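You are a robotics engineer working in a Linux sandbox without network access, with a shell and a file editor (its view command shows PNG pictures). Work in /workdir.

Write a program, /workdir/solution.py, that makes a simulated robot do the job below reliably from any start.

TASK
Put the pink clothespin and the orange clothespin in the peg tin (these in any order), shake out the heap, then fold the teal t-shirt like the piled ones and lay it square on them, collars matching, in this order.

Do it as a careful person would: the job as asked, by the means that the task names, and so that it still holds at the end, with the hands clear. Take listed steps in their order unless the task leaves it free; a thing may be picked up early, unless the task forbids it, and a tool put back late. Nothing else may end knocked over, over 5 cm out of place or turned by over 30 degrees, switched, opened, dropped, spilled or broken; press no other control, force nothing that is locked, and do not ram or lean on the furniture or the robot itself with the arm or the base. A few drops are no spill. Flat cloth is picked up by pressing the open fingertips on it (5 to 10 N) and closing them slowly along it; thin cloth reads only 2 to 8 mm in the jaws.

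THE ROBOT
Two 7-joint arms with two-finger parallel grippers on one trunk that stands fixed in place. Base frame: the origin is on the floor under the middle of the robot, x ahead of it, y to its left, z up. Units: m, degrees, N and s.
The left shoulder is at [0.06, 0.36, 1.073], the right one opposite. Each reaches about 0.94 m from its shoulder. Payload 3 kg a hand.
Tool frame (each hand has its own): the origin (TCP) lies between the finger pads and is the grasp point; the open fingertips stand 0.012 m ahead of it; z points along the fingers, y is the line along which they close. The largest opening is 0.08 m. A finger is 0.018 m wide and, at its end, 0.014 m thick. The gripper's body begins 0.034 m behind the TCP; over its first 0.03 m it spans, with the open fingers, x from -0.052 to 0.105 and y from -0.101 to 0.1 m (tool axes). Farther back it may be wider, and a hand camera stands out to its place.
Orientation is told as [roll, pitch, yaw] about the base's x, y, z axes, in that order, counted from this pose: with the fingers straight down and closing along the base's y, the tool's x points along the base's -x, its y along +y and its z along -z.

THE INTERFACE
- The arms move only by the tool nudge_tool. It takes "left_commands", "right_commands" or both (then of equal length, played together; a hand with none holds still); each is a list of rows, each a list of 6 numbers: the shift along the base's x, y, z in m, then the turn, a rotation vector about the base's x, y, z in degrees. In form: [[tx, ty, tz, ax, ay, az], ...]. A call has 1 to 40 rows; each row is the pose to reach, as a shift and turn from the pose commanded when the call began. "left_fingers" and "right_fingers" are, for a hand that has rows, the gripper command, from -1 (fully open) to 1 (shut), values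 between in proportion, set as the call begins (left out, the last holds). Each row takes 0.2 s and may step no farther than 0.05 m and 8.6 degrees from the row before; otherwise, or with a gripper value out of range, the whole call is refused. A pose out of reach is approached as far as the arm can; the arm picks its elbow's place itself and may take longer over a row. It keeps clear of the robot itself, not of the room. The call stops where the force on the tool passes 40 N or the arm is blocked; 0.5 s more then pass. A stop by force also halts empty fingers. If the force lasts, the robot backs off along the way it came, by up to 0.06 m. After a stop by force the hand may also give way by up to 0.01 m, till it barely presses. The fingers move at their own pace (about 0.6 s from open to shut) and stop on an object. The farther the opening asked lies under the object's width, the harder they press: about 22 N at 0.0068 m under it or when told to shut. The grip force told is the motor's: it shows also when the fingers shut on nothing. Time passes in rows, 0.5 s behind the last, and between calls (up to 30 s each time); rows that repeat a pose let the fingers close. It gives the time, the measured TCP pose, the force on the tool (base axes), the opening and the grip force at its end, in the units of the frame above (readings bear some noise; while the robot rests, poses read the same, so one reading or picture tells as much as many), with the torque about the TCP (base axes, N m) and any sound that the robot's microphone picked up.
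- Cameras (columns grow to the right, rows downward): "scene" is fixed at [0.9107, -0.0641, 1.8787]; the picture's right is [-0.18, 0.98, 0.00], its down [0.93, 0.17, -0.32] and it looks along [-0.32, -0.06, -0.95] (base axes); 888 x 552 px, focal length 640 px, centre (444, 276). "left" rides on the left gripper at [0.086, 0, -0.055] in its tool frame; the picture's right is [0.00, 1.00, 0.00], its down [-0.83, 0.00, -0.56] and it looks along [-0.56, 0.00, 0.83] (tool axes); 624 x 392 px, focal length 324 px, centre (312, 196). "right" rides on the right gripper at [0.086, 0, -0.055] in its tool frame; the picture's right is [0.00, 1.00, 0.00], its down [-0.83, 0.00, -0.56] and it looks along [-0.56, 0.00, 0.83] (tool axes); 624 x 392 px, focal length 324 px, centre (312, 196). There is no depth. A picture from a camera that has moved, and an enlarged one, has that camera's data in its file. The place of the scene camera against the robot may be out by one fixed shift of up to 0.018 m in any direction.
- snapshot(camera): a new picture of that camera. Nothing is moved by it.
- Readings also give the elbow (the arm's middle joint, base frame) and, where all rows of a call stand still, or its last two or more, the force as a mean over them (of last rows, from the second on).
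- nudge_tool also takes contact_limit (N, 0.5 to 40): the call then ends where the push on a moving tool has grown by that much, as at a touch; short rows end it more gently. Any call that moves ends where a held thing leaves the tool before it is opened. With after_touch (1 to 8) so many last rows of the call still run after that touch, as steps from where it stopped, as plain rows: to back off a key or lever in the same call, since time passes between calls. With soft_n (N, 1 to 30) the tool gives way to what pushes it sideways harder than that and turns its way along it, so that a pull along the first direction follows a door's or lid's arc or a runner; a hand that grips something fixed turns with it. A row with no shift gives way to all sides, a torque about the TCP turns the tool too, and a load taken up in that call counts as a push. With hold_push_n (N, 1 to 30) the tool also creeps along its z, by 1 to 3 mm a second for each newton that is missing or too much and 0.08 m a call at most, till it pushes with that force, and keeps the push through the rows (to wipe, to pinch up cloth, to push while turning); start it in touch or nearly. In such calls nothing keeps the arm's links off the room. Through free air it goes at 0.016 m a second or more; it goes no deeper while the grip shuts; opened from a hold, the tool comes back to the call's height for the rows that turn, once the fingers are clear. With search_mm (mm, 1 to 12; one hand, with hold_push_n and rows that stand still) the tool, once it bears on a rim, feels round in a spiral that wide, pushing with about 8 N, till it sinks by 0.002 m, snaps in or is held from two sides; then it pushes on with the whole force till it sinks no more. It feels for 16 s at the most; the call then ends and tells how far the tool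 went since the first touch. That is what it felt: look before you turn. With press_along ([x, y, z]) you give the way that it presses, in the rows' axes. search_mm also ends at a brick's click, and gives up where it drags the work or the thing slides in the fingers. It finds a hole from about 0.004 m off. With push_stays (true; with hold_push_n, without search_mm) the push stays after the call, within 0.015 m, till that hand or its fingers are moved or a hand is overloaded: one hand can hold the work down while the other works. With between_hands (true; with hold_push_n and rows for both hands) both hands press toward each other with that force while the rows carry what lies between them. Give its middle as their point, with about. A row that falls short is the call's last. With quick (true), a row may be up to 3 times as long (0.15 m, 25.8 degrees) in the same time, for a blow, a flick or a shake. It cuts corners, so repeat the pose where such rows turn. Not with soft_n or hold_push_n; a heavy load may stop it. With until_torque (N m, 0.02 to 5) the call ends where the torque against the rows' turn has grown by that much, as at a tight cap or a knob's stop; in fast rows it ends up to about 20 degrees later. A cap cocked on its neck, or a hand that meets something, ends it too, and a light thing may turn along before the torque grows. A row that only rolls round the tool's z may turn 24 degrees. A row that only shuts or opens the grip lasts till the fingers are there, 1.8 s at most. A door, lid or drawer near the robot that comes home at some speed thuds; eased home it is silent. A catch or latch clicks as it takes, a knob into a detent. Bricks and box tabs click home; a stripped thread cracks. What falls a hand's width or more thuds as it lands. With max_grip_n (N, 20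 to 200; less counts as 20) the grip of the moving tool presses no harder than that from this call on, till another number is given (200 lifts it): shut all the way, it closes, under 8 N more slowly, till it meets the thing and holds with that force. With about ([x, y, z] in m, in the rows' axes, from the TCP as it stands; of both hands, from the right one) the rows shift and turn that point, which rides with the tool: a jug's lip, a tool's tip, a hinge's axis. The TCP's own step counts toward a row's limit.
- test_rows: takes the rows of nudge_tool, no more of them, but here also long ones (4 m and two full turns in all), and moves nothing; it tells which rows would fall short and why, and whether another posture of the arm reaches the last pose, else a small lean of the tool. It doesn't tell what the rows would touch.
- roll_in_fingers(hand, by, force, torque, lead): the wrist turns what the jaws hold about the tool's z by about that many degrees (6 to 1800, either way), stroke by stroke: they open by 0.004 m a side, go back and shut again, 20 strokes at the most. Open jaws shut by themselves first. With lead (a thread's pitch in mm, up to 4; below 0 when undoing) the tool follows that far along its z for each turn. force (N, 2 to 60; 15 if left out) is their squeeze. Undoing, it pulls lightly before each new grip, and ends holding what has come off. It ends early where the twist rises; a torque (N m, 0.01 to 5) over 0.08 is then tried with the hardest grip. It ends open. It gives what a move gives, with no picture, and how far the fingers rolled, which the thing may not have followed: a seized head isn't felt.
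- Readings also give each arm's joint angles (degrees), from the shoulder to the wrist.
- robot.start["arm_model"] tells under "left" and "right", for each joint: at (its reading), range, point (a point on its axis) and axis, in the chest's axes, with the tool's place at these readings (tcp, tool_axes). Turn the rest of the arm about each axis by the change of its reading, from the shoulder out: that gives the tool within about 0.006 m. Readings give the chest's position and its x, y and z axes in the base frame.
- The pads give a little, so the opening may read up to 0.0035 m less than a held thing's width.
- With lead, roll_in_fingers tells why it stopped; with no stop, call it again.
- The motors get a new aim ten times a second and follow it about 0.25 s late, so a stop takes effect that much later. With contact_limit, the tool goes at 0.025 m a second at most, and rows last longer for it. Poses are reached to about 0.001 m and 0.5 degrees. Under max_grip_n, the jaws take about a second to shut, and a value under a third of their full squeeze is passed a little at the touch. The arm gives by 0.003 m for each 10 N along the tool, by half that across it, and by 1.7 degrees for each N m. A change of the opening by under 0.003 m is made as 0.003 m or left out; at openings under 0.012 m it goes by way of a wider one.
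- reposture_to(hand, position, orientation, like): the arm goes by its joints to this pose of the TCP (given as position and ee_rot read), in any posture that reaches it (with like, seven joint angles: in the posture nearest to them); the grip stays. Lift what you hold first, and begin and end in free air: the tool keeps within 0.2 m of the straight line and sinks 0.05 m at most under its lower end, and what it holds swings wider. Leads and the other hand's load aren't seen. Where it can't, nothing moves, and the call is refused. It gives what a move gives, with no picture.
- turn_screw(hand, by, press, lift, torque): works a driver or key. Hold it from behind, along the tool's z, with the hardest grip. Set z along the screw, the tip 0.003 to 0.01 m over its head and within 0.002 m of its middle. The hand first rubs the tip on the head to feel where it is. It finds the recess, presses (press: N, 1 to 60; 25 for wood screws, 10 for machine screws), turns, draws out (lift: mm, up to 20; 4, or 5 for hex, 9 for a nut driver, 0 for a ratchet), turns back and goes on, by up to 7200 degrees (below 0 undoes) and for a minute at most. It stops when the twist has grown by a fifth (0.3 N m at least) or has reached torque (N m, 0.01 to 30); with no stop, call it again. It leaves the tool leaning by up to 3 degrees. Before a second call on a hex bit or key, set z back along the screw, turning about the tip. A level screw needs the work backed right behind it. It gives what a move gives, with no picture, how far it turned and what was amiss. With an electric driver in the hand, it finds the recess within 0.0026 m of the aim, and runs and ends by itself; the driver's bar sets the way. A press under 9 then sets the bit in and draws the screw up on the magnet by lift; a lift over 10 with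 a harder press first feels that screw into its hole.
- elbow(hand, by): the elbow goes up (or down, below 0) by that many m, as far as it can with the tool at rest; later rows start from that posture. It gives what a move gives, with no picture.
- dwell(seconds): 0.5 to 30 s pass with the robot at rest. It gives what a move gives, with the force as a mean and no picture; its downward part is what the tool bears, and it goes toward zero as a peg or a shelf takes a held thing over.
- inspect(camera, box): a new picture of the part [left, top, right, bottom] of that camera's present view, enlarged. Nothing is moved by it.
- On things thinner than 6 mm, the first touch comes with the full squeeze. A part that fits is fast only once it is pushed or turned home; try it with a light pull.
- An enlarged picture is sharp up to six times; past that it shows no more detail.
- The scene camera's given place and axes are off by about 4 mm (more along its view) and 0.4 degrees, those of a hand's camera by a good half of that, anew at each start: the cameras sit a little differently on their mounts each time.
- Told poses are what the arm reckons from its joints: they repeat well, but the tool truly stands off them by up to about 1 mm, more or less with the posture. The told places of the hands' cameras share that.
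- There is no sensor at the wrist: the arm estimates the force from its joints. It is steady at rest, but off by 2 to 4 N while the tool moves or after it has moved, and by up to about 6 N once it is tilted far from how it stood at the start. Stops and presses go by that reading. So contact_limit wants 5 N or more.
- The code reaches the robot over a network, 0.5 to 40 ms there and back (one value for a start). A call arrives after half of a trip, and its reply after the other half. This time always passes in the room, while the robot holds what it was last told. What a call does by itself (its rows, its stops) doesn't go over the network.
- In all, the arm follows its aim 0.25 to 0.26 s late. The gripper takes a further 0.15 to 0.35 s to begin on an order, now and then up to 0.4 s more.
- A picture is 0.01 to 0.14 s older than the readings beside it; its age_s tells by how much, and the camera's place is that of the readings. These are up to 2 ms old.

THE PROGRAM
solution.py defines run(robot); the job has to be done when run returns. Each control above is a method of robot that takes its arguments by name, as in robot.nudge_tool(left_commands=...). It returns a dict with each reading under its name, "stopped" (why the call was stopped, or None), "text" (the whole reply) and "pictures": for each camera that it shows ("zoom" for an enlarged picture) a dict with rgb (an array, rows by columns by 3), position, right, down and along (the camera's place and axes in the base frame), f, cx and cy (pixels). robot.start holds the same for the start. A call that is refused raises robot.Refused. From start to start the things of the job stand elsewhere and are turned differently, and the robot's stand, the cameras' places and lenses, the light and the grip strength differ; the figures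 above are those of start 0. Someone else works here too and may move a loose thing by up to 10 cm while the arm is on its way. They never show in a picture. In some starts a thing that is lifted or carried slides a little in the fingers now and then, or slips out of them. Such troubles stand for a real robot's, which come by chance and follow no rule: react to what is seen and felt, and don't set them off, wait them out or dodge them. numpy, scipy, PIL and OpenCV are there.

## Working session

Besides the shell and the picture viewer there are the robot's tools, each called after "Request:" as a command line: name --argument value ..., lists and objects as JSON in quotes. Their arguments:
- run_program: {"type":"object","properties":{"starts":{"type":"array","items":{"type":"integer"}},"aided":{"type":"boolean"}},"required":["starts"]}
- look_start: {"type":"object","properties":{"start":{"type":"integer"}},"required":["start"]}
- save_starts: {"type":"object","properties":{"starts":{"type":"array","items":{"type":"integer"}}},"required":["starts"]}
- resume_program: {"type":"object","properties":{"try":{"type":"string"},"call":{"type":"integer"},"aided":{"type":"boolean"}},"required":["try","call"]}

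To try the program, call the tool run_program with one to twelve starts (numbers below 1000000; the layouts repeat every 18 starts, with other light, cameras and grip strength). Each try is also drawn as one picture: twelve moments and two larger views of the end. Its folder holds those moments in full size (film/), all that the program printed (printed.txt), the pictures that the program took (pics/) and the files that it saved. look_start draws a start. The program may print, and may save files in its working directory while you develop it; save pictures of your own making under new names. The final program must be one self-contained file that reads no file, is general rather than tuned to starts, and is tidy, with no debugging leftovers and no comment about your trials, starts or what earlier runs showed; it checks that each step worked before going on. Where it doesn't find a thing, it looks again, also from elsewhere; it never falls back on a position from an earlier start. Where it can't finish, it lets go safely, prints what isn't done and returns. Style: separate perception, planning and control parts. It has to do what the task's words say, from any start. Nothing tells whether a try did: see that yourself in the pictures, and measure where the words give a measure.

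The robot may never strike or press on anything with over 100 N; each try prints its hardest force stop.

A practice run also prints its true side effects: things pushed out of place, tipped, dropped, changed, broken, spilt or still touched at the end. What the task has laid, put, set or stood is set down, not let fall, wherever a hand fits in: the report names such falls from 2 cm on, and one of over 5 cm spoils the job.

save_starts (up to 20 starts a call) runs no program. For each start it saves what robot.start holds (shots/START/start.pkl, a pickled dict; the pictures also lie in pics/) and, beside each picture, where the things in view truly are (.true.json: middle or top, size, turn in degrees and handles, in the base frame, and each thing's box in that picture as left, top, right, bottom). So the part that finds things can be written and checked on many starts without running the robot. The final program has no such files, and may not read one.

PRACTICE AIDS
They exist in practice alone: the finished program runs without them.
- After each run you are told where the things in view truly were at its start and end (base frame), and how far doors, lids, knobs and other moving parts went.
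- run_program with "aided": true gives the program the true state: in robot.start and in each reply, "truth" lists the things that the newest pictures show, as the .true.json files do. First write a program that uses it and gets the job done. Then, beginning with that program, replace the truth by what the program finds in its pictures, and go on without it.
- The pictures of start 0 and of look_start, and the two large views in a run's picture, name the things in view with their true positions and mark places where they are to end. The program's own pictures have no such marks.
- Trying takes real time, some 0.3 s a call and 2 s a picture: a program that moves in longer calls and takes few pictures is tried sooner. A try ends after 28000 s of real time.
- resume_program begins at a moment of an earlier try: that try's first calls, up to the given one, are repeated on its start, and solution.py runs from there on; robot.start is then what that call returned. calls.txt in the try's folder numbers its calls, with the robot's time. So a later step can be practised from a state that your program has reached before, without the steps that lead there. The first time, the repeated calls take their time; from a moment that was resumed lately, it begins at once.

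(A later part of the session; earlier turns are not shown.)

```bash
cd /workdir && cat src/b_see.py
```

```text
# ---------------------------------------------------------------------------------------------
# Perception
# ---------------------------------------------------------------------------------------------

CELL = 0.002
CORNER = np.array([0.36, -0.80])
GRID = np.stack(np.meshgrid(np.arange(CORNER[0], 1.20, CELL), np.arange(CORNER[1], 0.56, CELL), indexing="ij"), -1)
TABLE_FROM, TABLE_TO = np.array([0.54, -0.616]), np.array([1.35, 0.43])
ON_TABLE = np.all((GRID > TABLE_FROM) & (GRID < TABLE_TO), -1)


def project(picture, points):
    offset = np.asarray(points) - np.array(picture["position"])
    depth = np.maximum(offset @ np.array(picture["along"]), 1e-6)
    return (picture["cx"] + picture["f"] * (offset @ np.array(picture["right"])) / depth,
            picture["cy"] + picture["f"] * (offset @ np.array(picture["down"])) / depth)


class View:
    """A picture laid onto a level plane, its colours told against those of the table's wood."""

    def __init__(self, picture, height):
        column, row = project(picture, np.dstack([GRID, np.full(GRID.shape[:2], height)]))
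        rows, columns = picture["rgb"].shape[:2]
        self.seen = (column > 1) & (column < columns - 1) & (row > 1) & (row < picture.get("last_row", rows - 1))
        flat = cv2.remap(np.ascontiguousarray(picture["rgb"]), np.clip(column - 0.5, -9, 9999).astype(np.float32),
                         np.clip(row - 0.5, -9, 9999).astype(np.float32), cv2.INTER_LINEAR)
        red, green, blue = np.moveaxis(np.log(cv2.GaussianBlur(flat.astype(np.float32), (0, 0), 0.7) + 4), -1, 0)
        wood = picture.get("wood", (0.0, 0.0))
        self.red, self.blue, self.light = red - green - wood[0], blue - green - wood[1], green
        self.table = self.seen & ON_TABLE
        bare = self.table & (abs(self.red) < 0.1) & (abs(self.blue) < 0.1)
        if bare.any():
            self.light = green - np.median(green[bare])

    def cloth(self):
        return self.seen & (self.red < -0.55)

    def yellow(self):
        return self.table & (self.blue < -0.38) & (self.red > -0.4) & ((self.red < 0.12) | (self.blue < -0.75))

    def beige(self):
        return (self.seen & (self.light > 0.35) & (self.red + self.blue < -0.09) & (abs(self.red + 0.27) < 0.17)
                & (self.blue > -0.2))

    def glow(self, colour):
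        """How strongly narrow things of a pin's colour stand out from what is round them."""
        red, green, blue = np.exp([self.light + self.red + 0.3, self.light, self.light + self.blue - 0.25])
        strength = red + blue - 2 * green if colour == "pink" else red - blue
        strength = np.where(self.seen, np.maximum(strength, 0), 0).astype(np.float32)
        return strength - cv2.dilate(cv2.morphologyEx(strength, cv2.MORPH_OPEN, disc(0.016)), disc(0.004))


def wood_colour(picture):
    """The colour in which this camera shows the table, from a picture of the mostly bare top."""
    view = View(picture, TABLE)
    red, blue = view.red[view.table], view.blue[view.table]
    wood = (red > np.percentile(red, 50)) & (red < np.percentile(red, 95))
    return float(np.median(red[wood])), float(np.median(blue[wood]))


def disc(radius):
    size = 2 * int(round(radius / CELL)) + 1
    return cv2.getStructuringElement(cv2.MORPH_ELLIPSE, (size, size))


def blobs(mask, least_area, bridge=0.0, trim=0.0):
    """The filled pieces of a mask, largest first."""
    mask = cv2.morphologyEx(mask.astype(np.uint8), cv2.MORPH_CLOSE, disc(bridge))
    mask = cv2.morphologyEx(ndimage.binary_fill_holes(mask).astype(np.uint8), cv2.MORPH_OPEN, disc(trim))
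    _, labels, sizes, _ = cv2.connectedComponentsWithStats(mask)
    areas = sizes[1:, cv2.CC_STAT_AREA] * CELL ** 2
    return [labels == index + 1 for index in np.argsort(-areas) if areas[index] >= least_area]


def wholly_seen(mask, view):
    return view.seen[grown(mask, 0.004)].all()


def sample(image, points):
    """The values of a gridded image at points of the plane."""
    return ndimage.map_coordinates(image, np.moveaxis((points - CORNER) / CELL, -1, 0), order=1, mode="nearest")


def signed_distance(mask):
    """The distance from the mask's outline, positive inside."""
    inside = mask.astype(np.uint8)
    depth = cv2.distanceTransform(inside, cv2.DIST_L2, 5) - cv2.distanceTransform(1 - inside, cv2.DIST_L2, 5)
    return (depth - 0.5 * np.sign(depth)) * CELL


def box_around(mask, angle=None):
    """The rectangle round a mask, the smallest one unless its angle is given."""
    points = GRID[mask]
    if angle is None:
        _, (first, second), angle = cv2.minAreaRect((1000 * points).astype(np.float32))
        angle = nearest_turn(angle if first >= second else angle + 90, 0, 180)
    frame = Place(points.mean(0), angle)
    low, high = np.percentile(frame.local(points), [0.1, 99.9], axis=0)
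    return Box(frame.point(*(low + high) / 2), angle, *(high - low + CELL / 2))


def grown(mask, margin):
    return cv2.dilate(mask.astype(np.uint8), disc(margin)).astype(bool)


def hull(mask):
    filled = np.zeros(mask.shape, np.uint8)
    cv2.fillConvexPoly(filled, cv2.convexHull(cv2.findNonZero(mask.astype(np.uint8))), 1)
    return filled.astype(bool)


def find_pin(picture, colour, height):
    """The pin of this colour, if it lies outside the tin on a top of this height."""
    view = View(picture, height + 0.01)
    open_table = view.table.copy()
    for mask in blobs(view.yellow(), 0.003, 0.014, 0.01):
        open_table &= ~grown(hull(mask), 0.008)
    glow = view.glow(colour)
    best, best_contrast = None, 0.15
    for level in (0.12, 0.2, 0.35, 0.6):
        for mask in blobs(open_table & (glow > level), 0.0005, bridge=0.004, trim=0.002):
            axis = np.linalg.eigh(np.cov(GRID[mask].T))[1][:, 1]
            pin = box_around(mask, nearest_turn(bearing(axis), 0, 180))
            if not (0.064 < pin.length < 0.095 and 0.013 < pin.width < 0.03 and wholly_seen(mask, view)):
                continue
            ring = grown(mask, 0.01) & ~grown(mask, 0.004)
            contrast = np.percentile(glow[mask], 70) - np.percentile(glow[ring], 95) - 0.1 * level
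            lit = mask & (view.light > np.median(view.light[mask]))
            shown = "pink" if np.median(view.blue[lit]) > 0.12 else "orange"
            if contrast > best_contrast and shown == colour and np.median(view.red[lit]) > -0.15:
                best, best_contrast = pin, contrast
    return best


def find_tin(picture):
    """The tin's outline: what it covers both in the plane of its rim and in that of its foot."""
    rim, foot = View(picture, TIN_RIM), View(picture, TABLE + 0.003)
    for above, below in zip(*(blobs(view.yellow(), 0.006, 0.014, 0.006) for view in (rim, foot))):
        if wholly_seen(above, rim) and (above & below).any():
            tin = box_around(hull(above) & hull(below))
            if 0.11 < tin.length < 0.16 and 0.09 < tin.width < 0.135:
                return tin
    return None


def pins_in(picture, tin):
    """The pins that show on the tin's floor: their middles by colour."""
    view = View(picture, TABLE + 0.015)
    inside = view.seen & np.all(abs(tin.local(GRID)) < [tin.length / 2 - 0.004, tin.width / 2 - 0.004], -1)
    rest, pins = inside & (view.glow("pink") > 0.03), {}
    for colour, hue in (("pink", view.blue > 0.17), ("orange", view.blue < 0.1)):
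        for mask in blobs(rest & hue, 0.0002, bridge=0.006)[:1]:
            if box_around(mask).length > 0.035:
                pins[colour] = GRID[mask].mean(0)
                rest &= ~grown(mask, 0.006)
    return pins


def find_pile(picture):
    """The top garment of the pile, ahead being towards its collar."""
    view = View(picture, PILE_TOP - 0.004)
    for mask in blobs(view.beige(), 0.06, 0.006, 0.004):
        pile = box_around(mask)
        if not (0.3 < pile.length < 0.45 and 0.22 < pile.width < 0.35 and wholly_seen(mask, view)):
            continue
        ahead, left = pile.local(GRID[mask]).T
        corners = ahead[(abs(ahead) > pile.length / 2 - 0.03) & (abs(left) > pile.width / 2 - 0.05)]
        if (corners > 0).sum() > (corners < 0).sum():
            pile.angle = nearest_turn(pile.angle + 180, 0)
        return Box(pile.point((PILE_LENGTH - pile.length) / 2 - 0.004), pile.angle, PILE_LENGTH, PILE_WIDTH)
    return None


def find_stack(picture):
    """The pile with the folded shirt on it."""
    view = View(picture, PILE_TOP + 0.004)
    for mask in blobs(view.beige() | view.cloth(), 0.06, 0.006, 0.03)[:1]:
        stack = box_around(mask)
        if wholly_seen(mask, view):
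            return Box(stack.centre, stack.angle, PILE_LENGTH, PILE_WIDTH)
    return None


# Half of the shirt's outline from the back of the neck to the hem, as (ahead, left) with the collar ahead.
OUTLINE = np.array([(0.0, 0.0), (0.005, 0.04), (0.022, 0.076), (0.008, 0.09), (-0.055, 0.205), (-0.17, 0.345),
                    (-0.278, 0.275), (-0.265, 0.228), (-0.638, 0.228)])
LENGTH, HALF_WIDTH = -OUTLINE[-1, 0], OUTLINE[-1, 1]


def outline_part(side, first, last, spacing=0.008):
    """Points along the outline between two of its corners, and the outward normals there."""
    points, normals = [], []
    for start, end in zip(OUTLINE[first:last], OUTLINE[first + 1:last + 1]):
        length = np.linalg.norm(end - start)
        count = max(int(length / spacing), 1)
        points += [start + (end - start) * (index + 0.5) / count for index in range(count)]
        normals += [np.array([end[1] - start[1], start[0] - end[0]]) / length] * count
    return np.hstack([np.array(points) * [1, side], np.array(normals) * [1, side]])


def shirt_mask(picture, height=TABLE + 0.003):
    """Where the teal cloth shows, and what the picture sees at all."""
    view = View(picture, height)
    pieces = blobs(view.cloth(), 0.002, bridge=0.002, trim=0.002)
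    return np.any(pieces, 0) if pieces else np.zeros_like(view.seen), view.seen


def outline_points(mask):
    return GRID[mask & ~ndimage.binary_erosion(mask)]


def find_footprint(pictures):
    """What the shirt covers in all the pictures; one alone would add the ground hidden behind it."""
    masks, seen = zip(*(shirt_mask(picture, TABLE + 0.008) for picture in pictures))
    pieces = blobs(np.any(masks, 0) & np.all(np.array(masks) | ~np.array(seen), 0), 0.008, trim=0.004)
    return pieces[0] if pieces else None


def find_tip(mask, reach):
    """The point of the outline that sticks out farthest by a measure, and the way into the cloth from it."""
    points = outline_points(mask)
    measure = reach(points)
    tip = points[np.argmax(measure)]
    tip = points[(np.linalg.norm(points - tip, axis=1) < 0.02) & (measure > measure.max() - 0.004)].mean(0)
    near = GRID[mask & (np.linalg.norm(GRID - tip, axis=-1) < 0.035)]
    return Place(tip, bearing(near.mean(0) - tip))


def fit_outline(mask, seen, model, angles, near=None):
    """The place of the neck that lays these outline points best on the mask's edge, and their misfit."""
    depth, unseen = signed_distance(mask), grown(~seen, 0.004).astype(np.float32)

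    def misfits(points, normals, margin):
        wrong = np.stack([sample(depth, points + margin * normals) + margin,
                          sample(depth, points - margin * normals) - margin])
        return np.where(sample(unseen, points) > 0, 0.008, wrong)

    necks = outline_points(mask & seen)[::3]
    if near is not None:
        necks = necks[np.linalg.norm(necks - near, axis=1) < 0.05]
    if not len(necks):
        return None, np.inf
    guesses = []
    for angle in angles:
        turned = Place(np.zeros(2), angle)
        points, normals = turned.point(*model[::2, :2].T), turned.point(*model[::2, 2:].T)
        cost = np.minimum(abs(misfits(necks[:, None] + points, normals, 0.01)), 0.015).mean((0, 2))
        guesses.append((cost.min(), *necks[cost.argmin()], angle / 200))

    def residuals(guess):
        turned = Place(np.zeros(2), 200 * guess[2])
        return misfits(guess[:2] + turned.point(*model[:, :2].T), turned.point(*model[:, 2:].T), 0.004).ravel()

    fits = [optimize.least_squares(residuals, guess[1:], loss="cauchy", f_scale=0.003, x_scale=0.01,
                                   diff_step=0.001) for guess in sorted(guesses)[:4]]
    best = min(fits, key=lambda fit: fit.cost)
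    return Place(best.x[:2], nearest_turn(200 * best.x[2], 0)), float(np.minimum(abs(best.fun), 0.015).mean())


def find_neck(picture, about, near=None):
    """The back of the neck, from the outline of a collar that points about towards an angle."""
    model = np.vstack([outline_part(side, 0, 2) for side in (1, -1)])
    neck, misfit = fit_outline(*shirt_mask(picture, TABLE + 0.005), model, about + np.arange(-25, 26, 5), near)
    note('NECKFIT', neck and neck.centre, neck and neck.angle, misfit)
    return neck if misfit < 0.003 else None


def covered(mask, line, reach=0.7):
    """From where to where along a line the mask lies."""
    ahead = np.arange(-reach, reach, CELL)
    inside = ahead[sample(mask.astype(np.float32), line.point(ahead)) > 0.5]
    return (inside.min(), inside.max()) if len(inside) else (np.nan, np.nan)


def find_hem(picture, neck):
    """The middle of the hem where it lies on the pile, ahead being towards the collar."""
    mask, _ = shirt_mask(picture, PILE_TOP + 0.003)
    axis = Place(neck.point(-LENGTH), 90.0)
    left = np.linspace(-0.15, 0.15, 31)
    ahead = np.array([covered(mask, Place(axis.point(0, aside), axis.angle), 0.2)[0] for aside in left])
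    if np.isnan(ahead).mean() > 0.3:
        return None
    slope, offset, *_ = stats.theilslopes(ahead[~np.isnan(ahead)], left[~np.isnan(ahead)])
    return Place(axis.point(offset), axis.angle - np.degrees(np.arctan(slope)))


def spread_width(picture, near_edge):
    """How far the shirt reaches ahead of its near edge along most of its body, as far as the picture tells."""
    mask, seen = shirt_mask(picture)
    bare = seen & ~mask & (GRID[..., 0] > near_edge + 0.25)
    widths = [covered(bare, Place(np.array([near_edge, y]), 0.0))[0] for y in np.linspace(-0.35, 0.0, 15)]
    return np.percentile(np.nan_to_num(widths, nan=2 * HALF_WIDTH), 30)
```

```bash
cd /workdir && cat src/c_plan.py src/d_control.py
```

```text
# ---------------------------------------------------------------------------------------------
# Planning
# ---------------------------------------------------------------------------------------------

SHOULDER_HEIGHT, WRIST_REACH = 1.073, 0.715
TURNED_PILE = Place(np.array([0.658, -0.44]), -45.0)    # where both hands reach along the pile's side
TURNING_SPOT = Place(TURNED_PILE.point(-0.046), -45.0)  # nearer, so that the pile can be clasped for a turn
NEAR_POSTURE, FAR_POSTURE = [35, 20, 0, 115, -15, 35, 45], [-3, 55, 30, 65, -35, 45, -150]


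def reaches(hand, position, rotation, spare=0.004):
    """Whether the wrist of this pose lies within the stretch of the arm."""
    along = rotation[:, 2]
    flange = position - 0.207 * along - at(SHOULDER[hand], SHOULDER_HEIGHT)
    aside = flange - along * (flange @ along)
    return np.linalg.norm(flange - 0.088 * aside / np.linalg.norm(aside)) <= WRIST_REACH - spare


def radius(hand, point):
    return float(np.linalg.norm(np.asarray(point)[:2] - SHOULDER[hand]))


def leaning(hand, position, yaw, lean):
    """A pose whose fingers lean away from the shoulder."""
    return np.asarray(position, float), tool(yaw, lean, bearing(np.asarray(position)[:2] - SHOULDER[hand]))


def reaching(hand, position, yaw, least=0, spare=0.026):
    """A pose that leans no more than it takes to reach the position."""
    poses = [leaning(hand, position, yaw, lean) for lean in range(least, 76, 2)]
    return next((pose for pose in poses if reaches(hand, *pose, spare)), poses[-1])


def swinging(hand, position, yaw):
    """A pose that leaves the elbow bent, so that the arm can pass through it fast."""
    lean = 50 + 100 * (radius(hand, position) - 0.7) + 100 * max(position[2] - 1.45, -0.35)
    return leaning(hand, position, yaw, float(np.clip(lean, 15, 85)))


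def pinching(hand, spot, yaw, least=0):
    """The rotation that sets both fingertips level on a spot."""
    outwards = np.sign(heading(yaw) @ (spot[:2] - SHOULDER[hand]))
    for lean in range(least, 41, 3):
        rotation = tool(yaw, outwards * lean)
        if reaches(hand, spot - FINGERTIP * rotation[:, 2], rotation, 0.009 if lean < 24 else 0.004):
            return rotation
    raise Trouble("the cloth lies out of reach")


def ground(point, pile, margin=0.025):
    """The height of what lies under a point: the table, or the pile."""
    return PILE_TOP if np.linalg.norm(pile.step_to(point)) <= margin else TABLE


def relay_spot(heap, tin):
    """A free spot of the table that both hands reach."""
    room = np.minimum(-signed_distance(heap), np.linalg.norm(GRID - tin.centre, axis=-1) - 0.08)
    reached = np.all([np.linalg.norm(GRID - SHOULDER[hand], axis=-1) < 0.76 for hand in HANDS], 0)
    room[~reached | (GRID[..., 0] < TABLE_FROM[0] + 0.055) | (GRID[..., 1] < -0.16)] = -1
    return GRID[np.unravel_index(room.argmax(), room.shape)]


def tin_berth(tin, taken):
    """Where to lay a pin across the tin, away from those that lie in it."""
    berths = [tin.point(side * 0.021) for side in (1, -1)]
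    berth = max(berths, key=lambda spot: min((np.linalg.norm(spot - other) for other in taken), default=0))
    return Place(berth, nearest_turn(tin.angle + 90, 0, 180))


def pile_clasp(pile, ahead, lean, clearance, above=0.0):
    """Poses that set the fingertips against the pile's long sides, the left ones shut and the right ones spread."""
    height, side = TABLE + V['height'] + above, PILE_WIDTH / 2 + 0.013 + clearance
    slant = V['in'][0] * heading(pile.angle - 90) + lean * heading(pile.angle)
    return {LEFT: (at(pile.point(ahead, side), height), tool(pile.angle - 90, np.linalg.norm(slant), bearing(slant))),
            RIGHT: (at(pile.point(-0.105, -side), height), tool(pile.angle + 90, V['in'][1]))}


def clasp_in_reach(start, goal):
    """Where along the pile, and with what lean, the left hand can clasp it and still reach in both places."""
    choices = ([(ahead, 11) for ahead in np.arange(-0.10, -0.162, -0.005)]
               + [(-0.165, lean) for lean in range(11, V['most'] + 1)])
    return next((choice for choice in choices
                 if all(reaches(LEFT, *pile_clasp(pile, *choice, 0.0)[LEFT]) for pile in (start, goal))), choices[-1])


def pile_slide(start, goal, held):
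    """The ways of the hands that slide the pile from one place to another, its held end raised a little."""
    pivot, ways = (-0.15, 0.16), {hand: [] for hand in held}
    shares = np.linspace(0, 1, 6 + int(abs(goal.angle - start.angle) / 4.5))
    for share, lift in [(share, V['lift']) for share in shares] + [(1.0, 0.0)]:
        pile = Place(np.zeros(2), start.angle + share * (goal.angle - start.angle))
        pile.centre = (1 - share) * start.point(*pivot) + share * goal.point(*pivot) - pile.point(*pivot)
        turn = Rotation.from_euler("z", pile.angle - start.angle, degrees=True).as_matrix()
        for hand, (position, rotation) in held.items():
            ways[hand].append((at(pile.point(*start.local(position[:2])), position[2] + lift), turn @ rotation))
    return ways


def both(stages):
    """Stages, each with a pose for both hands, as the ways of the hands."""
    return {hand: [stage[hand] for stage in stages] for hand in HANDS}


def side_hold(x, z, left, right, rise=0.0):
    """Both hands abreast, with a side of the shirt stretched between them."""
    return {LEFT: swinging(LEFT, (x, left, z), -90), RIGHT: swinging(RIGHT, (x, right, z + rise), 90)}


FLING = [(0.53, 1.36), (0.67, 1.36), (0.80, 1.36), (0.84, 1.33), (0.82, 1.20), (0.78, 1.07), (0.74, 0.95)]


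def waist_line(neck, hem):
    """The line along which the shirt is folded across, so that its hem ends just short of its shoulders."""
    return Place(neck.centre + 0.542 * (hem.centre - neck.centre), (3 * neck.angle + hem.angle) / 4 - 90)


def line_hold(line, z, span, yaws, rise=0.0):
    """The left hand at the start of a line and the right one a span ahead, their yaws counted from it."""
    return {LEFT: reaching(LEFT, at(line.centre, z), line.angle + yaws[LEFT], 18),
            RIGHT: reaching(RIGHT, at(line.point(span), z + rise), line.angle + yaws[RIGHT], 12)}


def to_and_fro(hold):
    """The way, as (left, height) over the pile, that lays the hanging shirt with its right side folded under."""
    body = hold + 0.14
    return [(hold, 0.47), (-0.03, body + 0.04), (-0.148, body + 0.02), (-0.131, body), (hold - 0.025, 0.05),
            (hold, 0.032)]


# ---------------------------------------------------------------------------------------------
# Control
# ---------------------------------------------------------------------------------------------

class Arms:
    """Moves the hands through poses (position, rotation) and keeps the newest readings."""

    MAX_ROWS = 40
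    MAX_STEP, MAX_TURN = 0.048, 8.2

    def __init__(self, robot):
        self.robot = robot
        self.reading = robot.start
        self.aim = {hand: self.pose(hand) for hand in HANDS}

    def position(self, hand):
        return np.array(self.reading[hand + "_position"])

    def pose(self, hand):
        turn = Rotation.from_euler("xyz", self.reading[hand + "_ee_rot"], degrees=True)
        return self.position(hand), turn.as_matrix() @ FINGERS_DOWN

    def gap(self, hand):
        return self.reading[hand + "_finger_gap"]

    def push(self, hand):
        """The force with which the fingertips bear on something."""
        return abs(float(np.array(self.reading[hand + "_wrist_force"]) @ self.pose(hand)[1][:, 2]))

    def spread(self):
        return float(np.linalg.norm(self.position(LEFT) - self.position(RIGHT)))

    def picture(self, camera):
        return self.robot.snapshot(camera=camera)["pictures"][camera]

    def move(self, ways, gaps=None, step=None, rest=0, **options):
        """Go through each hand's poses together; None keeps a position or a rotation.

        Gives the reason why the robot stopped on the way, or None.
        """
        rows = self._rows(ways, step, 3 if options.get("quick") else 1)
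        rows += rows[-1:] * rest
        for hand, gap in (gaps or {}).items():
            options[hand + "_fingers"] = float(np.clip(1 - gap / 0.04, -1, 1))
        for first in range(0, len(rows), self.MAX_ROWS):
            part = rows[first:first + self.MAX_ROWS]
            commands = {hand + "_commands": [self._command(hand, row[hand]) for row in part] for hand in ways}
            self.reading = self.robot.nudge_tool(**commands, **options)
            for hand in ways:
                missed = np.linalg.norm(part[-1][hand][0] - self.position(hand)) > 0.006
                gave_way = missed or self.reading["stopped"] or "hold_push_n" in options
                self.aim[hand] = self.pose(hand) if gave_way else part[-1][hand]
            if self.reading["stopped"]:
                break
        return self.reading["stopped"]

    def travel(self, ways, gaps=None, **options):
        """A move that is meant to run to its end."""
        stopped = self.move(ways, gaps, **options)
        if stopped:
            raise Trouble(f"a move was stopped ({stopped})")

    def stay(self, hands, rows=1, gaps=None, **options):
        return self.move({hand: [(None, None)] for hand in hands}, gaps, rest=rows - 1, **options)

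    def press(self, hand, force, rows=7):
        """Creep along the fingers till they bear on something."""
        for _ in range(4):
            self.stay([hand], rows, hold_push_n=force)
            if self.push(hand) > force / 2:
                return
        raise Trouble("the fingertips met nothing")

    def set_gap(self, hands, gap, **options):
        self.stay(hands, 2, dict.fromkeys(hands, gap), **options)

    def reposture(self, hand, pose, joints):
        position, rotation = pose
        orientation = Rotation.from_matrix(rotation @ FINGERS_DOWN).as_euler("xyz", degrees=True)
        self.reading = self.robot.reposture_to(hand=hand, position=[float(v) for v in position],
                                               orientation=orientation.tolist(), like=[float(v) for v in joints])
        self.aim[hand] = self.pose(hand)

    def _rows(self, ways, step, pace):
        rows, now = [], dict(self.aim)
        step = step or self.MAX_STEP * pace
        for goals in zip(*ways.values()):
            legs, count = {}, 1
            for hand, (position, rotation) in zip(ways, goals):
                start, turned = now[hand]
                position = start if position is None else np.asarray(position, float)
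                rotation = turned if rotation is None else rotation
                turn = Rotation.from_matrix(rotation @ turned.T).as_rotvec(degrees=True)
                legs[hand] = start, turned, position - start, turn
                count = max(count, np.linalg.norm(position - start) / step,
                            np.linalg.norm(turn) / (self.MAX_TURN * pace))
                now[hand] = position, rotation
            count = int(np.ceil(count - 1e-6))
            for share in np.arange(1, count + 1) / count:
                rows.append({hand: (start + share * shift,
                                    Rotation.from_rotvec(share * turn, degrees=True).as_matrix() @ turned)
                             for hand, (start, turned, shift, turn) in legs.items()})
        return rows

    def _command(self, hand, pose):
        start, turned = self.aim[hand]
        turn = Rotation.from_matrix(pose[1] @ turned.T).as_rotvec(degrees=True)
        return np.r_[pose[0] - start, turn].tolist()
```

```bash
cd /workdir && cat src/e_job.py
```

```text
# ---------------------------------------------------------------------------------------------
# The job
# ---------------------------------------------------------------------------------------------

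PINS = ("pink", "orange")


class Job:
    def __init__(self, robot):
        self.arms = Arms(robot)
        self.wood = {}
        self.pile = self.tin = None

    # Looking

    def look(self, camera):
        picture = dict(self.arms.picture(camera))
        if camera in HANDS:
            position, rotation = self.arms.pose(camera)
            picture["last_row"] = project(picture, position + rotation @ [0.009, 0, FINGERTIP])[1]
        if camera not in self.wood:
            self.wood[camera] = wood_colour(picture)
        picture["wood"] = self.wood[camera]
        return picture

    def look_from(self, **poses):
        self.arms.travel({hand: [pose] for hand, pose in poses.items()}, quick=True, rest=1)
        return [self.look(hand) for hand in poses]

    def search(self, what, find, hand, poses):
        """Look from one pose after the other till the thing is found."""
        for pose in poses:
            picture, = self.look_from(**{hand: pose})
            found = find(picture)
            if found is not None:
                return found, picture
        raise Trouble(f"{what} was not found")

    def locate_tin(self):
        poses = [((0.55, 0.26, 1.02), tool()), ((0.52, 0.34, 1.12), tool(0, -5)), ((0.56, 0.2, 1.25), tool(0, -10))]
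        self.tin, picture = self.search("the tin", find_tin, LEFT, poses)
        return picture

    def locate_pile(self, about, find=find_pile):
        x, y = about
        poses = [((x - back, y + aside, z), tool(0, -4))
                 for back, aside, z in ((0.2, 0, 1.27), (0.29, 0, 1.36), (0.17, -0.05, 1.3))]
        self.pile, _ = self.search("the pile", find, RIGHT, poses)
        return self.pile

    def locate_heap(self):
        heap = find_footprint(self.look_from(left=((0.52, 0.16, 1.25), tool(0, -6)),
                                             right=((0.52, -0.24, 1.25), tool(0, -6))))
        if heap is None:
            raise Trouble("the shirt was not found")
        return heap

    def pin_in_view(self, picture, colour):
        """The pin, be it on the table or on the pile."""
        for height in (TABLE, PILE_TOP):
            pin = find_pin(picture, colour, height)
            if pin is not None and ground(pin.centre, self.pile, 0.001) == height:
                return pin
        return None

    def locate_pin(self, colour):
        sights = [(RIGHT, ((0.62, -0.55, 1.0), tool())), (RIGHT, ((0.72, -0.50, 1.05), tool())),
                  (RIGHT, ((0.52, -0.30, 1.12), tool(0, -5))), (LEFT, ((0.52, 0.1, 1.1), tool(0, -5))),
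                  (LEFT, ((0.68, 0.25, 1.1), tool()))]
        for hand, pose in sights:
            pin = self.pin_in_view(self.look_from(**{hand: pose})[0], colour)
            if pin is not None:
                return pin
        raise Trouble(f"the {colour} pin was not found")

    # The pins

    def put_pins_in_tin(self, heap):
        for _ in range(9):
            picture = self.locate_tin()
            inside = pins_in(picture, self.tin)
            missing = [colour for colour in PINS if colour not in inside]
            if not missing:
                return
            try:
                pin = self.pin_in_view(picture, missing[0]) or self.locate_pin(missing[0])
                if radius(LEFT, pin.centre) > 0.78:
                    self.pass_pin_over(missing[0], pin, relay_spot(heap, self.tin))
                else:
                    self.pick_pin(LEFT, missing[0], pin)
                    self.lay_pin_in_tin(inside.values())
            except Trouble as trouble:
                print(f"Trying again: {trouble}")
                self.rise()
                self.arms.travel({RIGHT: [((0.55, -0.45, 1.05), tool())]}, quick=True)
        raise Trouble("the pins are not both in the tin")

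    def pin_grip(self, hand, pin, back=0.0):
        """The pose that takes a pin by its middle, drawn back along the fingers."""
        spot = at(pin.centre, ground(pin.centre, self.pile, 0.001) + 0.015)
        _, rotation = reaching(hand, spot, nearest_turn(pin.angle, 0, 180), spare=0.01)
        return spot - back * rotation[:, 2], rotation

    def pick_pin(self, hand, colour, pin):
        arms, hemmed_in = self.arms, False
        for _ in range(5):
            arms.travel({hand: [self.pin_grip(hand, pin, 0.105)]}, {hand: 0.028}, rest=1)
            expected, pin = pin, self.pin_in_view(self.look(hand), colour)
            if pin is None:
                raise Trouble(f"the {colour} pin is no longer where it was")
            away = min((thing.step_to(pin.centre) for thing in (self.pile, self.tin)), key=np.linalg.norm)
            if np.linalg.norm(pin.centre - expected.centre) > 0.02:
                hemmed_in = False
            elif hemmed_in:
                pin.centre, hemmed_in = self.draw_pin_aside(hand, pin, away), False
            else:
                arms.travel({hand: [self.pin_grip(hand, pin, 0.04)]})
                arms.move({hand: [self.pin_grip(hand, pin)]}, contact_limit=8)
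                hemmed_in = arms.position(hand)[2] > TABLE + 0.024 and 0.001 < np.linalg.norm(away) < 0.042
                if not hemmed_in:
                    arms.set_gap([hand], 0, max_grip_n=20)
                    if 0.008 < arms.gap(hand) < 0.024:
                        arms.travel({hand: [(at(arms.position(hand), PILE_TOP + 0.045), None)]})
                        return
                    arms.set_gap([hand], 0.028)
                    break
        raise Trouble(f"the {colour} pin was missed")

    def draw_pin_aside(self, hand, pin, away):
        """Make room for a finger: press on the pin with the shut fingertips and slide it from its neighbour."""
        arms, distance = self.arms, np.linalg.norm(away)
        position, rotation = self.pin_grip(hand, pin, 0.02)
        position += at(away / distance * max(0.024 - distance, 0), 0)
        arms.travel({hand: [(position + [0, 0, 0.03], rotation)]}, {hand: 0}, rest=1)
        arms.travel({hand: [(position, rotation)]})
        arms.press(hand, 8, 5)
        shift = away / distance * (0.047 - distance)
        arms.move({hand: [(arms.aim[hand][0] + at(shift, 0), None)]}, step=0.005, hold_push_n=8)
        arms.travel({hand: [(arms.aim[hand][0] + [0, 0, 0.05], None)]})
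        return pin.centre + shift

    def lay_pin(self, hand, place, height, gap):
        arms = self.arms
        arms.travel({hand: [(at(place.centre, PILE_TOP + 0.045), tool(place.angle)),
                            (at(place.centre, height + 0.035), None)]})
        arms.move({hand: [(at(place.centre, height), None)]}, contact_limit=6)
        arms.set_gap([hand], gap)
        arms.travel({hand: [(at(place.centre, TABLE + 0.14), None)]})

    def pass_pin_over(self, colour, pin, spot):
        """The right hand lays the pin where the left one reaches it, carrying it low and round the heap."""
        arms = self.arms
        self.pick_pin(RIGHT, colour, pin)
        arms.travel({RIGHT: [((spot[0] + 0.01, -0.22, PILE_TOP + 0.045), tool())], LEFT: [((0.45, 0.55, 1.1), tool())]})
        self.lay_pin(RIGHT, Place(spot, 0.0), TABLE + 0.014, 0.032)
        arms.travel({RIGHT: [(at(spot, 1.0), None), ((0.55, -0.45, 1.05), tool())]}, quick=True)

    def lay_pin_in_tin(self, taken):
        tin, _ = self.search("the tin", find_tin, LEFT, [((0.62, 0.27, 0.98), tool()), ((0.58, 0.26, 1.1), tool())])
        self.lay_pin(LEFT, tin_berth(tin, taken), TABLE + 0.018, 0.026)

    def rise(self):
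        self.arms.move({hand: [(at(self.arms.position(hand), max(self.arms.position(hand)[2], 0.95)), None)]
                        for hand in HANDS})

    # The pile

    def slide_pile(self, goal):
        """Clasp the pile between both hands and slide it over the table."""
        arms, pile = self.arms, self.pile
        clasp = clasp_in_reach(pile, goal)
        arms.travel(both([pile_clasp(pile, *clasp, 0.03, above) for above in (0.12, 0.025)]), {LEFT: 0.004, RIGHT: 0.08})
        arms.travel(both([pile_clasp(pile, *clasp, clearance) for clearance in (0.03, 0.004)]), step=0.013)
        arms.stay(HANDS, 6, hold_push_n=14, between_hands=True)
        arms.move(pile_slide(pile, goal, arms.aim), hold_push_n=14, between_hands=True)
        note('SLID', np.array(clasp), arms.reading['stopped'] and arms.reading['stopped'][11:25], arms.position(LEFT)[2], arms.position(RIGHT)[2])
        away = 0.03 * at(arms.position(LEFT) - arms.position(RIGHT), 0) / arms.spread()
        arms.travel({hand: [(arms.position(hand) + sign * away + [0, 0, lift], None) for lift in (0.003, 0.16)]
                     for hand, sign in zip(HANDS, (1, -1))})

    def bring_pile(self, goal, slack=0.018, turn=4.0, find=find_pile):
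        for _ in range(3):
            self.slide_pile(goal)
            pile = self.locate_pile(goal.centre, find)
            note('PILE', pile.centre, pile.angle)
            if np.linalg.norm(pile.centre - goal.centre) < slack and abs(pile.angle - goal.angle) < turn:
                return
        raise Trouble("the pile did not slide as it should")

    # The shirt

    def pinch(self, hand, point, yaw, gap, lean=0, least=0.001):
        """Press the open fingertips on the cloth and close them along it."""
        arms, spot = self.arms, at(point, ground(point, self.pile))
        rotation = pinching(hand, spot, yaw, lean)
        start = spot - 0.032 * rotation[:, 2]
        arms.travel({hand: [(start + [0, 0, 0.07], rotation), (start, rotation)]}, {hand: gap}, max_grip_n=200)
        for attempt in range(3):
            arms.press(hand, 8)
            arms.stay([hand], 1, {hand: 0}, hold_push_n=8)
            if arms.gap(hand) >= least:
                return
            arms.travel({hand: [(start, rotation)]}, {hand: min(gap + 0.012 * (attempt + 1), 0.08)}, rest=2)
        raise Trouble("the cloth did not come into the fingers")

    def let_go(self, hands, gap=0.04, lift=0.1):
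        self.arms.set_gap(hands, gap)
        self.arms.travel({hand: [(self.arms.position(hand) + [0, 0, lift], None)] for hand in hands})

    def stretch(self, most):
        """Draw the hands apart till the cloth between them is taut."""
        arms = self.arms
        apart = (arms.aim[LEFT][0] - arms.aim[RIGHT][0]) / arms.spread() * (most - arms.spread()) / 2
        arms.move({LEFT: [(arms.aim[LEFT][0] + apart, None)], RIGHT: [(arms.aim[RIGHT][0] - apart, None)]},
                  contact_limit=5)
        note('STRETCH', arms.spread())
        return arms.spread()

    def take_lobe(self):
        """Lift the heap by the part that sticks out farthest, and shake it loose."""
        arms = self.arms
        heap = self.locate_heap()
        middle = GRID[heap].mean(0)
        lobe = find_tip(heap, lambda points: np.linalg.norm(points - middle, axis=1))
        yaw = nearest_turn(bearing(lobe.centre - middle) - 62, -90)
        note('LOBE', lobe.centre, lobe.angle, yaw)
        arms.travel({RIGHT: [((0.56, -0.40, 1.1), tool(70))], LEFT: [(at(lobe.centre, 1.0), tool(yaw / 2, 0))]}, quick=True)
        self.pinch(LEFT, lobe.point(0.018), yaw, 0.045)
        top = leaning(LEFT, (0.67, -0.05, 1.6), -30, 88)
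        arms.travel({LEFT: [(at(arms.position(LEFT), 0.95), tool(yaw + (-30 - yaw) / 3, 0)),
                            leaning(LEFT, (0.68, -0.01, 1.2), -30, 45), top]})
        arms.travel({LEFT: [(top[0] + [0, 0, dz], None) for dz in (-0.04, 0.03, -0.04, 0.03, 0, 0)]}, quick=True)

    def take_tail(self):
        """Trail the lowest corner on the table and take it with the right hand."""
        arms = self.arms
        arms.travel({LEFT: [((0.67, -0.05, 1.53), None), leaning(LEFT, (0.64, 0.17, 1.40), -15, 70)],
                     RIGHT: [(None, None), ((0.61, -0.22, 1.03), tool(85))]}, rest=1)
        mask, seen = shirt_mask(self.look(RIGHT), TABLE + 0.008)
        tail = find_tip(mask & ON_TABLE, lambda points: -points[:, 1])
        note('TAIL', tail.centre, tail.angle)
        self.pinch(RIGHT, tail.point(0.02), 90, 0.055)

    def lay_diagonal(self):
        arms = self.arms
        left, right = tool(-90, 35, 0), tool(90, 35, 0)
        arms.travel({LEFT: [((0.6, 0.25, 1.45), None), ((0.56, 0.30, 1.36), left)],
                     RIGHT: [((0.6, -0.12, 1.05), None), ((0.56, -0.35, 1.36), right)]})
        span = min(self.stretch(0.83) - 0.02, 0.72)
        y = span - 0.385
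        arms.travel({LEFT: [(place, left) for place in ((0.56, y, 1.36), (0.60, y, 1.22), (0.84, y - 0.02, 1.02), (0.86, y - 0.13, 0.88))],
                     RIGHT: [(place, right) for place in ((0.56, -0.385, 1.36), (0.60, -0.385, 1.22), (0.84, -0.385, 1.02), (0.84, -0.385, 0.95))]})
        arms.set_gap([LEFT], 0.05)
        arms.travel({LEFT: [((0.8, 0.2, 1.05), None)]})

    def take_shoulder(self):
        picture, = self.look_from(left=((0.55, 0.05, 1.1), tool()))
        model = np.vstack([outline_part(-1, 0, 2), outline_part(1, 0, 6)])
        neck, misfit = fit_outline(*shirt_mask(picture), model, np.arange(70, 190, 6.0))
        note('NECK', neck.centre, neck.angle, misfit)
        if misfit > 0.0045:
            raise Trouble("the shoulder does not show")
        self.pinch(LEFT, neck.point(-0.10, 0.222), neck.angle - 180, 0.04)

    def shake_out(self):
        """Hold the shirt up by one side and fling it out over the table till it lies spread."""
        arms, left, edge = self.arms, 0.095, 0.535
        arms.travel(both([{LEFT: ((0.63, 0.0, 1.0), None), RIGHT: ((0.75, -0.42, 1.05), None)},
                          side_hold(0.6, 1.36, left - 0.04, left - 0.53)]))
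        right = left - self.stretch(0.64) + 0.004
        fling = [(x + V['ahead'] * min(k / 2, 1), z) for k, (x, z) in enumerate(FLING)]
        fling[3:3] = [((fling[2][0] + fling[3][0]) / 2, 1.35)] * V['delay']
        for _ in range(3):
            arms.travel(both([side_hold(0.6, 1.36, left, right), side_hold(0.40, 1.36, left, right)]), rest=4)
            arms.travel(both([side_hold(x, z, left, right) for x, z in fling]), quick=True)
            peek(self)
            arms.travel(both([side_hold(edge + 0.02, 0.80, left, right, 0.035), side_hold(edge, 0.775, left, right, 0.04)]))
            width = spread_width(self.look("scene"), edge)
            note('WIDTH', width)
            if width > 0.405:
                break
        self.let_go(HANDS, 0.035)

    def take_waist(self):
        """Pinch the spread shirt at both sides; gives how far inside its near edge the left hand holds it."""
        arms = self.arms
        over_collar, over_hem = self.look_from(left=((0.50, -0.02, 1.27), tool()), right=((0.46, -0.42, 1.27), tool()))
        neck = find_neck(over_collar, 90)
        hem = neck and find_hem(over_hem, neck)
        if hem is None:
            raise Trouble("the shirt does not lie spread out")
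        waist = waist_line(neck, hem)
        edges = np.array(covered(shirt_mask(over_collar)[0], waist))
        near, far = np.clip(edges + [0.015, -0.015], *(np.array([0.557, 0.895]) - waist.centre[0]) / heading(waist.angle)[0])
        note('CROSS', waist.centre, waist.angle, hem.centre, hem.angle, edges, near, far)
        arms.reposture(LEFT, ((0.5, 0.1, 0.95), tool(-15, 18)), NEAR_POSTURE)
        arms.reposture(RIGHT, (at((0.87, waist.point(far)[1]), 0.89), tool(175, -20)), FAR_POSTURE)
        arms.travel({LEFT: [(at(waist.point(near - 0.03, 0.1), 0.86), None)]})
        self.pinch(LEFT, waist.point(near), waist.angle - 20, 0.045, 24)
        self.pinch(RIGHT, waist.point(far), waist.angle + 177, 0.045, 15)
        return near - edges[0]

    def lay_doubled(self, inset):
        """Lift the shirt by its waist, so that it hangs doubled, and lay it down with the collar on top."""
        arms = self.arms
        start, end = arms.position(LEFT)[:2], arms.position(RIGHT)[:2]
        span, yaws = float(np.linalg.norm(end - start)), {LEFT: -20, RIGHT: 177}

        def hold(x, y, z, angle=-90, rise=0.0):
            return line_hold(Place(Place(np.array([x, y]), angle).point(-span / 2), angle), z, span, yaws, rise)

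        middle = 0.075 - inset - span / 2
        arms.travel(both([hold(*(start + end) / 2, 0.92, -8), hold(0.70, -0.14, 1.19, -35), hold(0.74, middle, 1.19, -75)]))
        note('SPAN', span)
        span = self.stretch(span + 0.04) - 0.012
        arms.travel(both([hold(0.915, middle, 1.16)]), rest=2)
        arms.travel(both([hold(0.915, middle, 1.135), hold(0.80, middle, 1.05), hold(0.585, middle, 0.80, rise=0.025),
                          hold(0.575, middle, 0.775, rise=0.04)]), step=0.035)
        peek(self)

    def take_fold_end(self):
        """The left hand takes the fold where the side is to be turned under, and both draw the shirt nearer."""
        arms = self.arms
        held = Place(arms.position(LEFT)[:2], 0.0)
        self.let_go([LEFT], 0.035)
        mask, _ = shirt_mask(self.look_from(left=((0.53, -0.02, 1.12), tool()))[0], TABLE + 0.005)
        side = covered(mask, Place(held.point(0.05), 90.0), 0.1)[1] - HALF_WIDTH + V['hold']
        fold = covered(mask, Place(held.point(0, side), 0.0), 0.1)[0]
        note('FOLDEDGE', held.centre, fold, side)
        if not abs(fold) < 0.05:
            raise Trouble("the shirt does not lie doubled")
        inside, yaw, gap = {'S': (0.004, -90, 0.035), 'T': (0.012, 0, 0.04)}[V['fold']]
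        self.pinch(LEFT, held.point(fold + inside, side), yaw, gap)
        left, right = arms.position(LEFT), arms.aim[RIGHT][0]
        arms.travel({LEFT: [(at(left, 0.772), None), ((0.485, left[1], 0.778), None)],
                     RIGHT: [(None, None), (right + [0.485 - left[0], 0, 0], None)]})
        self.let_go([RIGHT], 0.04)
        return yaw

    def take_collar_end(self):
        """The right hand pinches the shoulder together with the hem that lies under it."""
        arms = self.arms
        line = Place(arms.position(LEFT)[:2], 0.0)
        arms.travel({RIGHT: [((0.66, -0.30, 1.02), tool(90)), ((0.78, -0.26, 1.03), tool(90))]}, rest=1)
        picture = self.look(RIGHT)
        neck = find_neck(picture, 0, line.point(0.335, -V['hold']))
        if neck is None:
            neck = Place(line.point(covered(shirt_mask(picture)[0], line)[1] + 0.01, -V['hold']), 0.0)
        ahead, aside, yaw, gap = {'A': (-0.0575, 0, 90, 0.055), 'B': (-0.055, 0, 90, 0.07), 'T': (-0.06, 0.007, 180, 0.04)}[V['end']]
        self.pinch(RIGHT, neck.point(ahead, V['hold'] + aside), yaw, gap)
        note('ENDGAP', arms.gap(RIGHT))
        return yaw

    def lay_on_pile(self, yaws):
        """Lift the doubled shirt along its left side and lay it on the pile, both sides going under."""
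        arms, pile, hold = self.arms, self.pile, V['hold']
        start, end = arms.position(LEFT)[:2], arms.position(RIGHT)[:2]
        span, ahead = float(np.linalg.norm(end - start)), {'S': -0.163, 'T': -0.170}[V['fold']]
        arms.travel(both([line_hold(Place(start, bearing(end - start)), 0.92, span, yaws),
                          line_hold(Place(np.array([0.55, -0.14]), -25), 1.29, span, yaws),
                          line_hold(Place(pile.point(ahead, hold), pile.angle), 1.29, span, yaws)]))
        note('SPAN', span)
        span = self.stretch(span + 0.04) - 0.01
        stages = [line_hold(Place(pile.point(ahead, left), pile.angle), PILE_TOP + height, span, yaws)
                  for left, height in to_and_fro(hold)]
        arms.travel(both(stages[:1]), rest=1)
        peek(self)
        arms.travel(both(stages[1:]), step=0.035)
        peek(self)
        arms.set_gap(HANDS, 0.045)
        arms.travel({hand: [(arms.position(hand) + at(sign * heading(pile.angle), lift), None) for lift in (0, 0.14)]
                     for hand, sign in zip(HANDS, (-0.035, 0.035))})
        arms.travel({LEFT: [((0.5, 0.1, 1.1), tool(-60))], RIGHT: [((0.65, -0.45, 1.15), tool(20))]}, quick=True)
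        self.look_from(right=((0.48, -0.44, 1.25), tool(0, -4)))
        peek(self)


def run(robot):
    job = Job(robot)
    job.look("scene")
    heap = job.locate_heap()
    job.locate_pile((0.76, -0.38))
    job.put_pins_in_tin(heap)
    home = job.locate_pile(job.pile.centre)
    job.bring_pile(TURNING_SPOT, 0.03, 5)
    job.bring_pile(TURNED_PILE)
    job.take_lobe()
    job.take_tail()
    job.lay_diagonal()
    job.take_shoulder()
    job.shake_out()
    job.lay_doubled(job.take_waist())
    job.lay_on_pile({LEFT: job.take_fold_end(), RIGHT: job.take_collar_end()})
    job.bring_pile(home, 0.025, 10, find_stack)
    peek(job)
```

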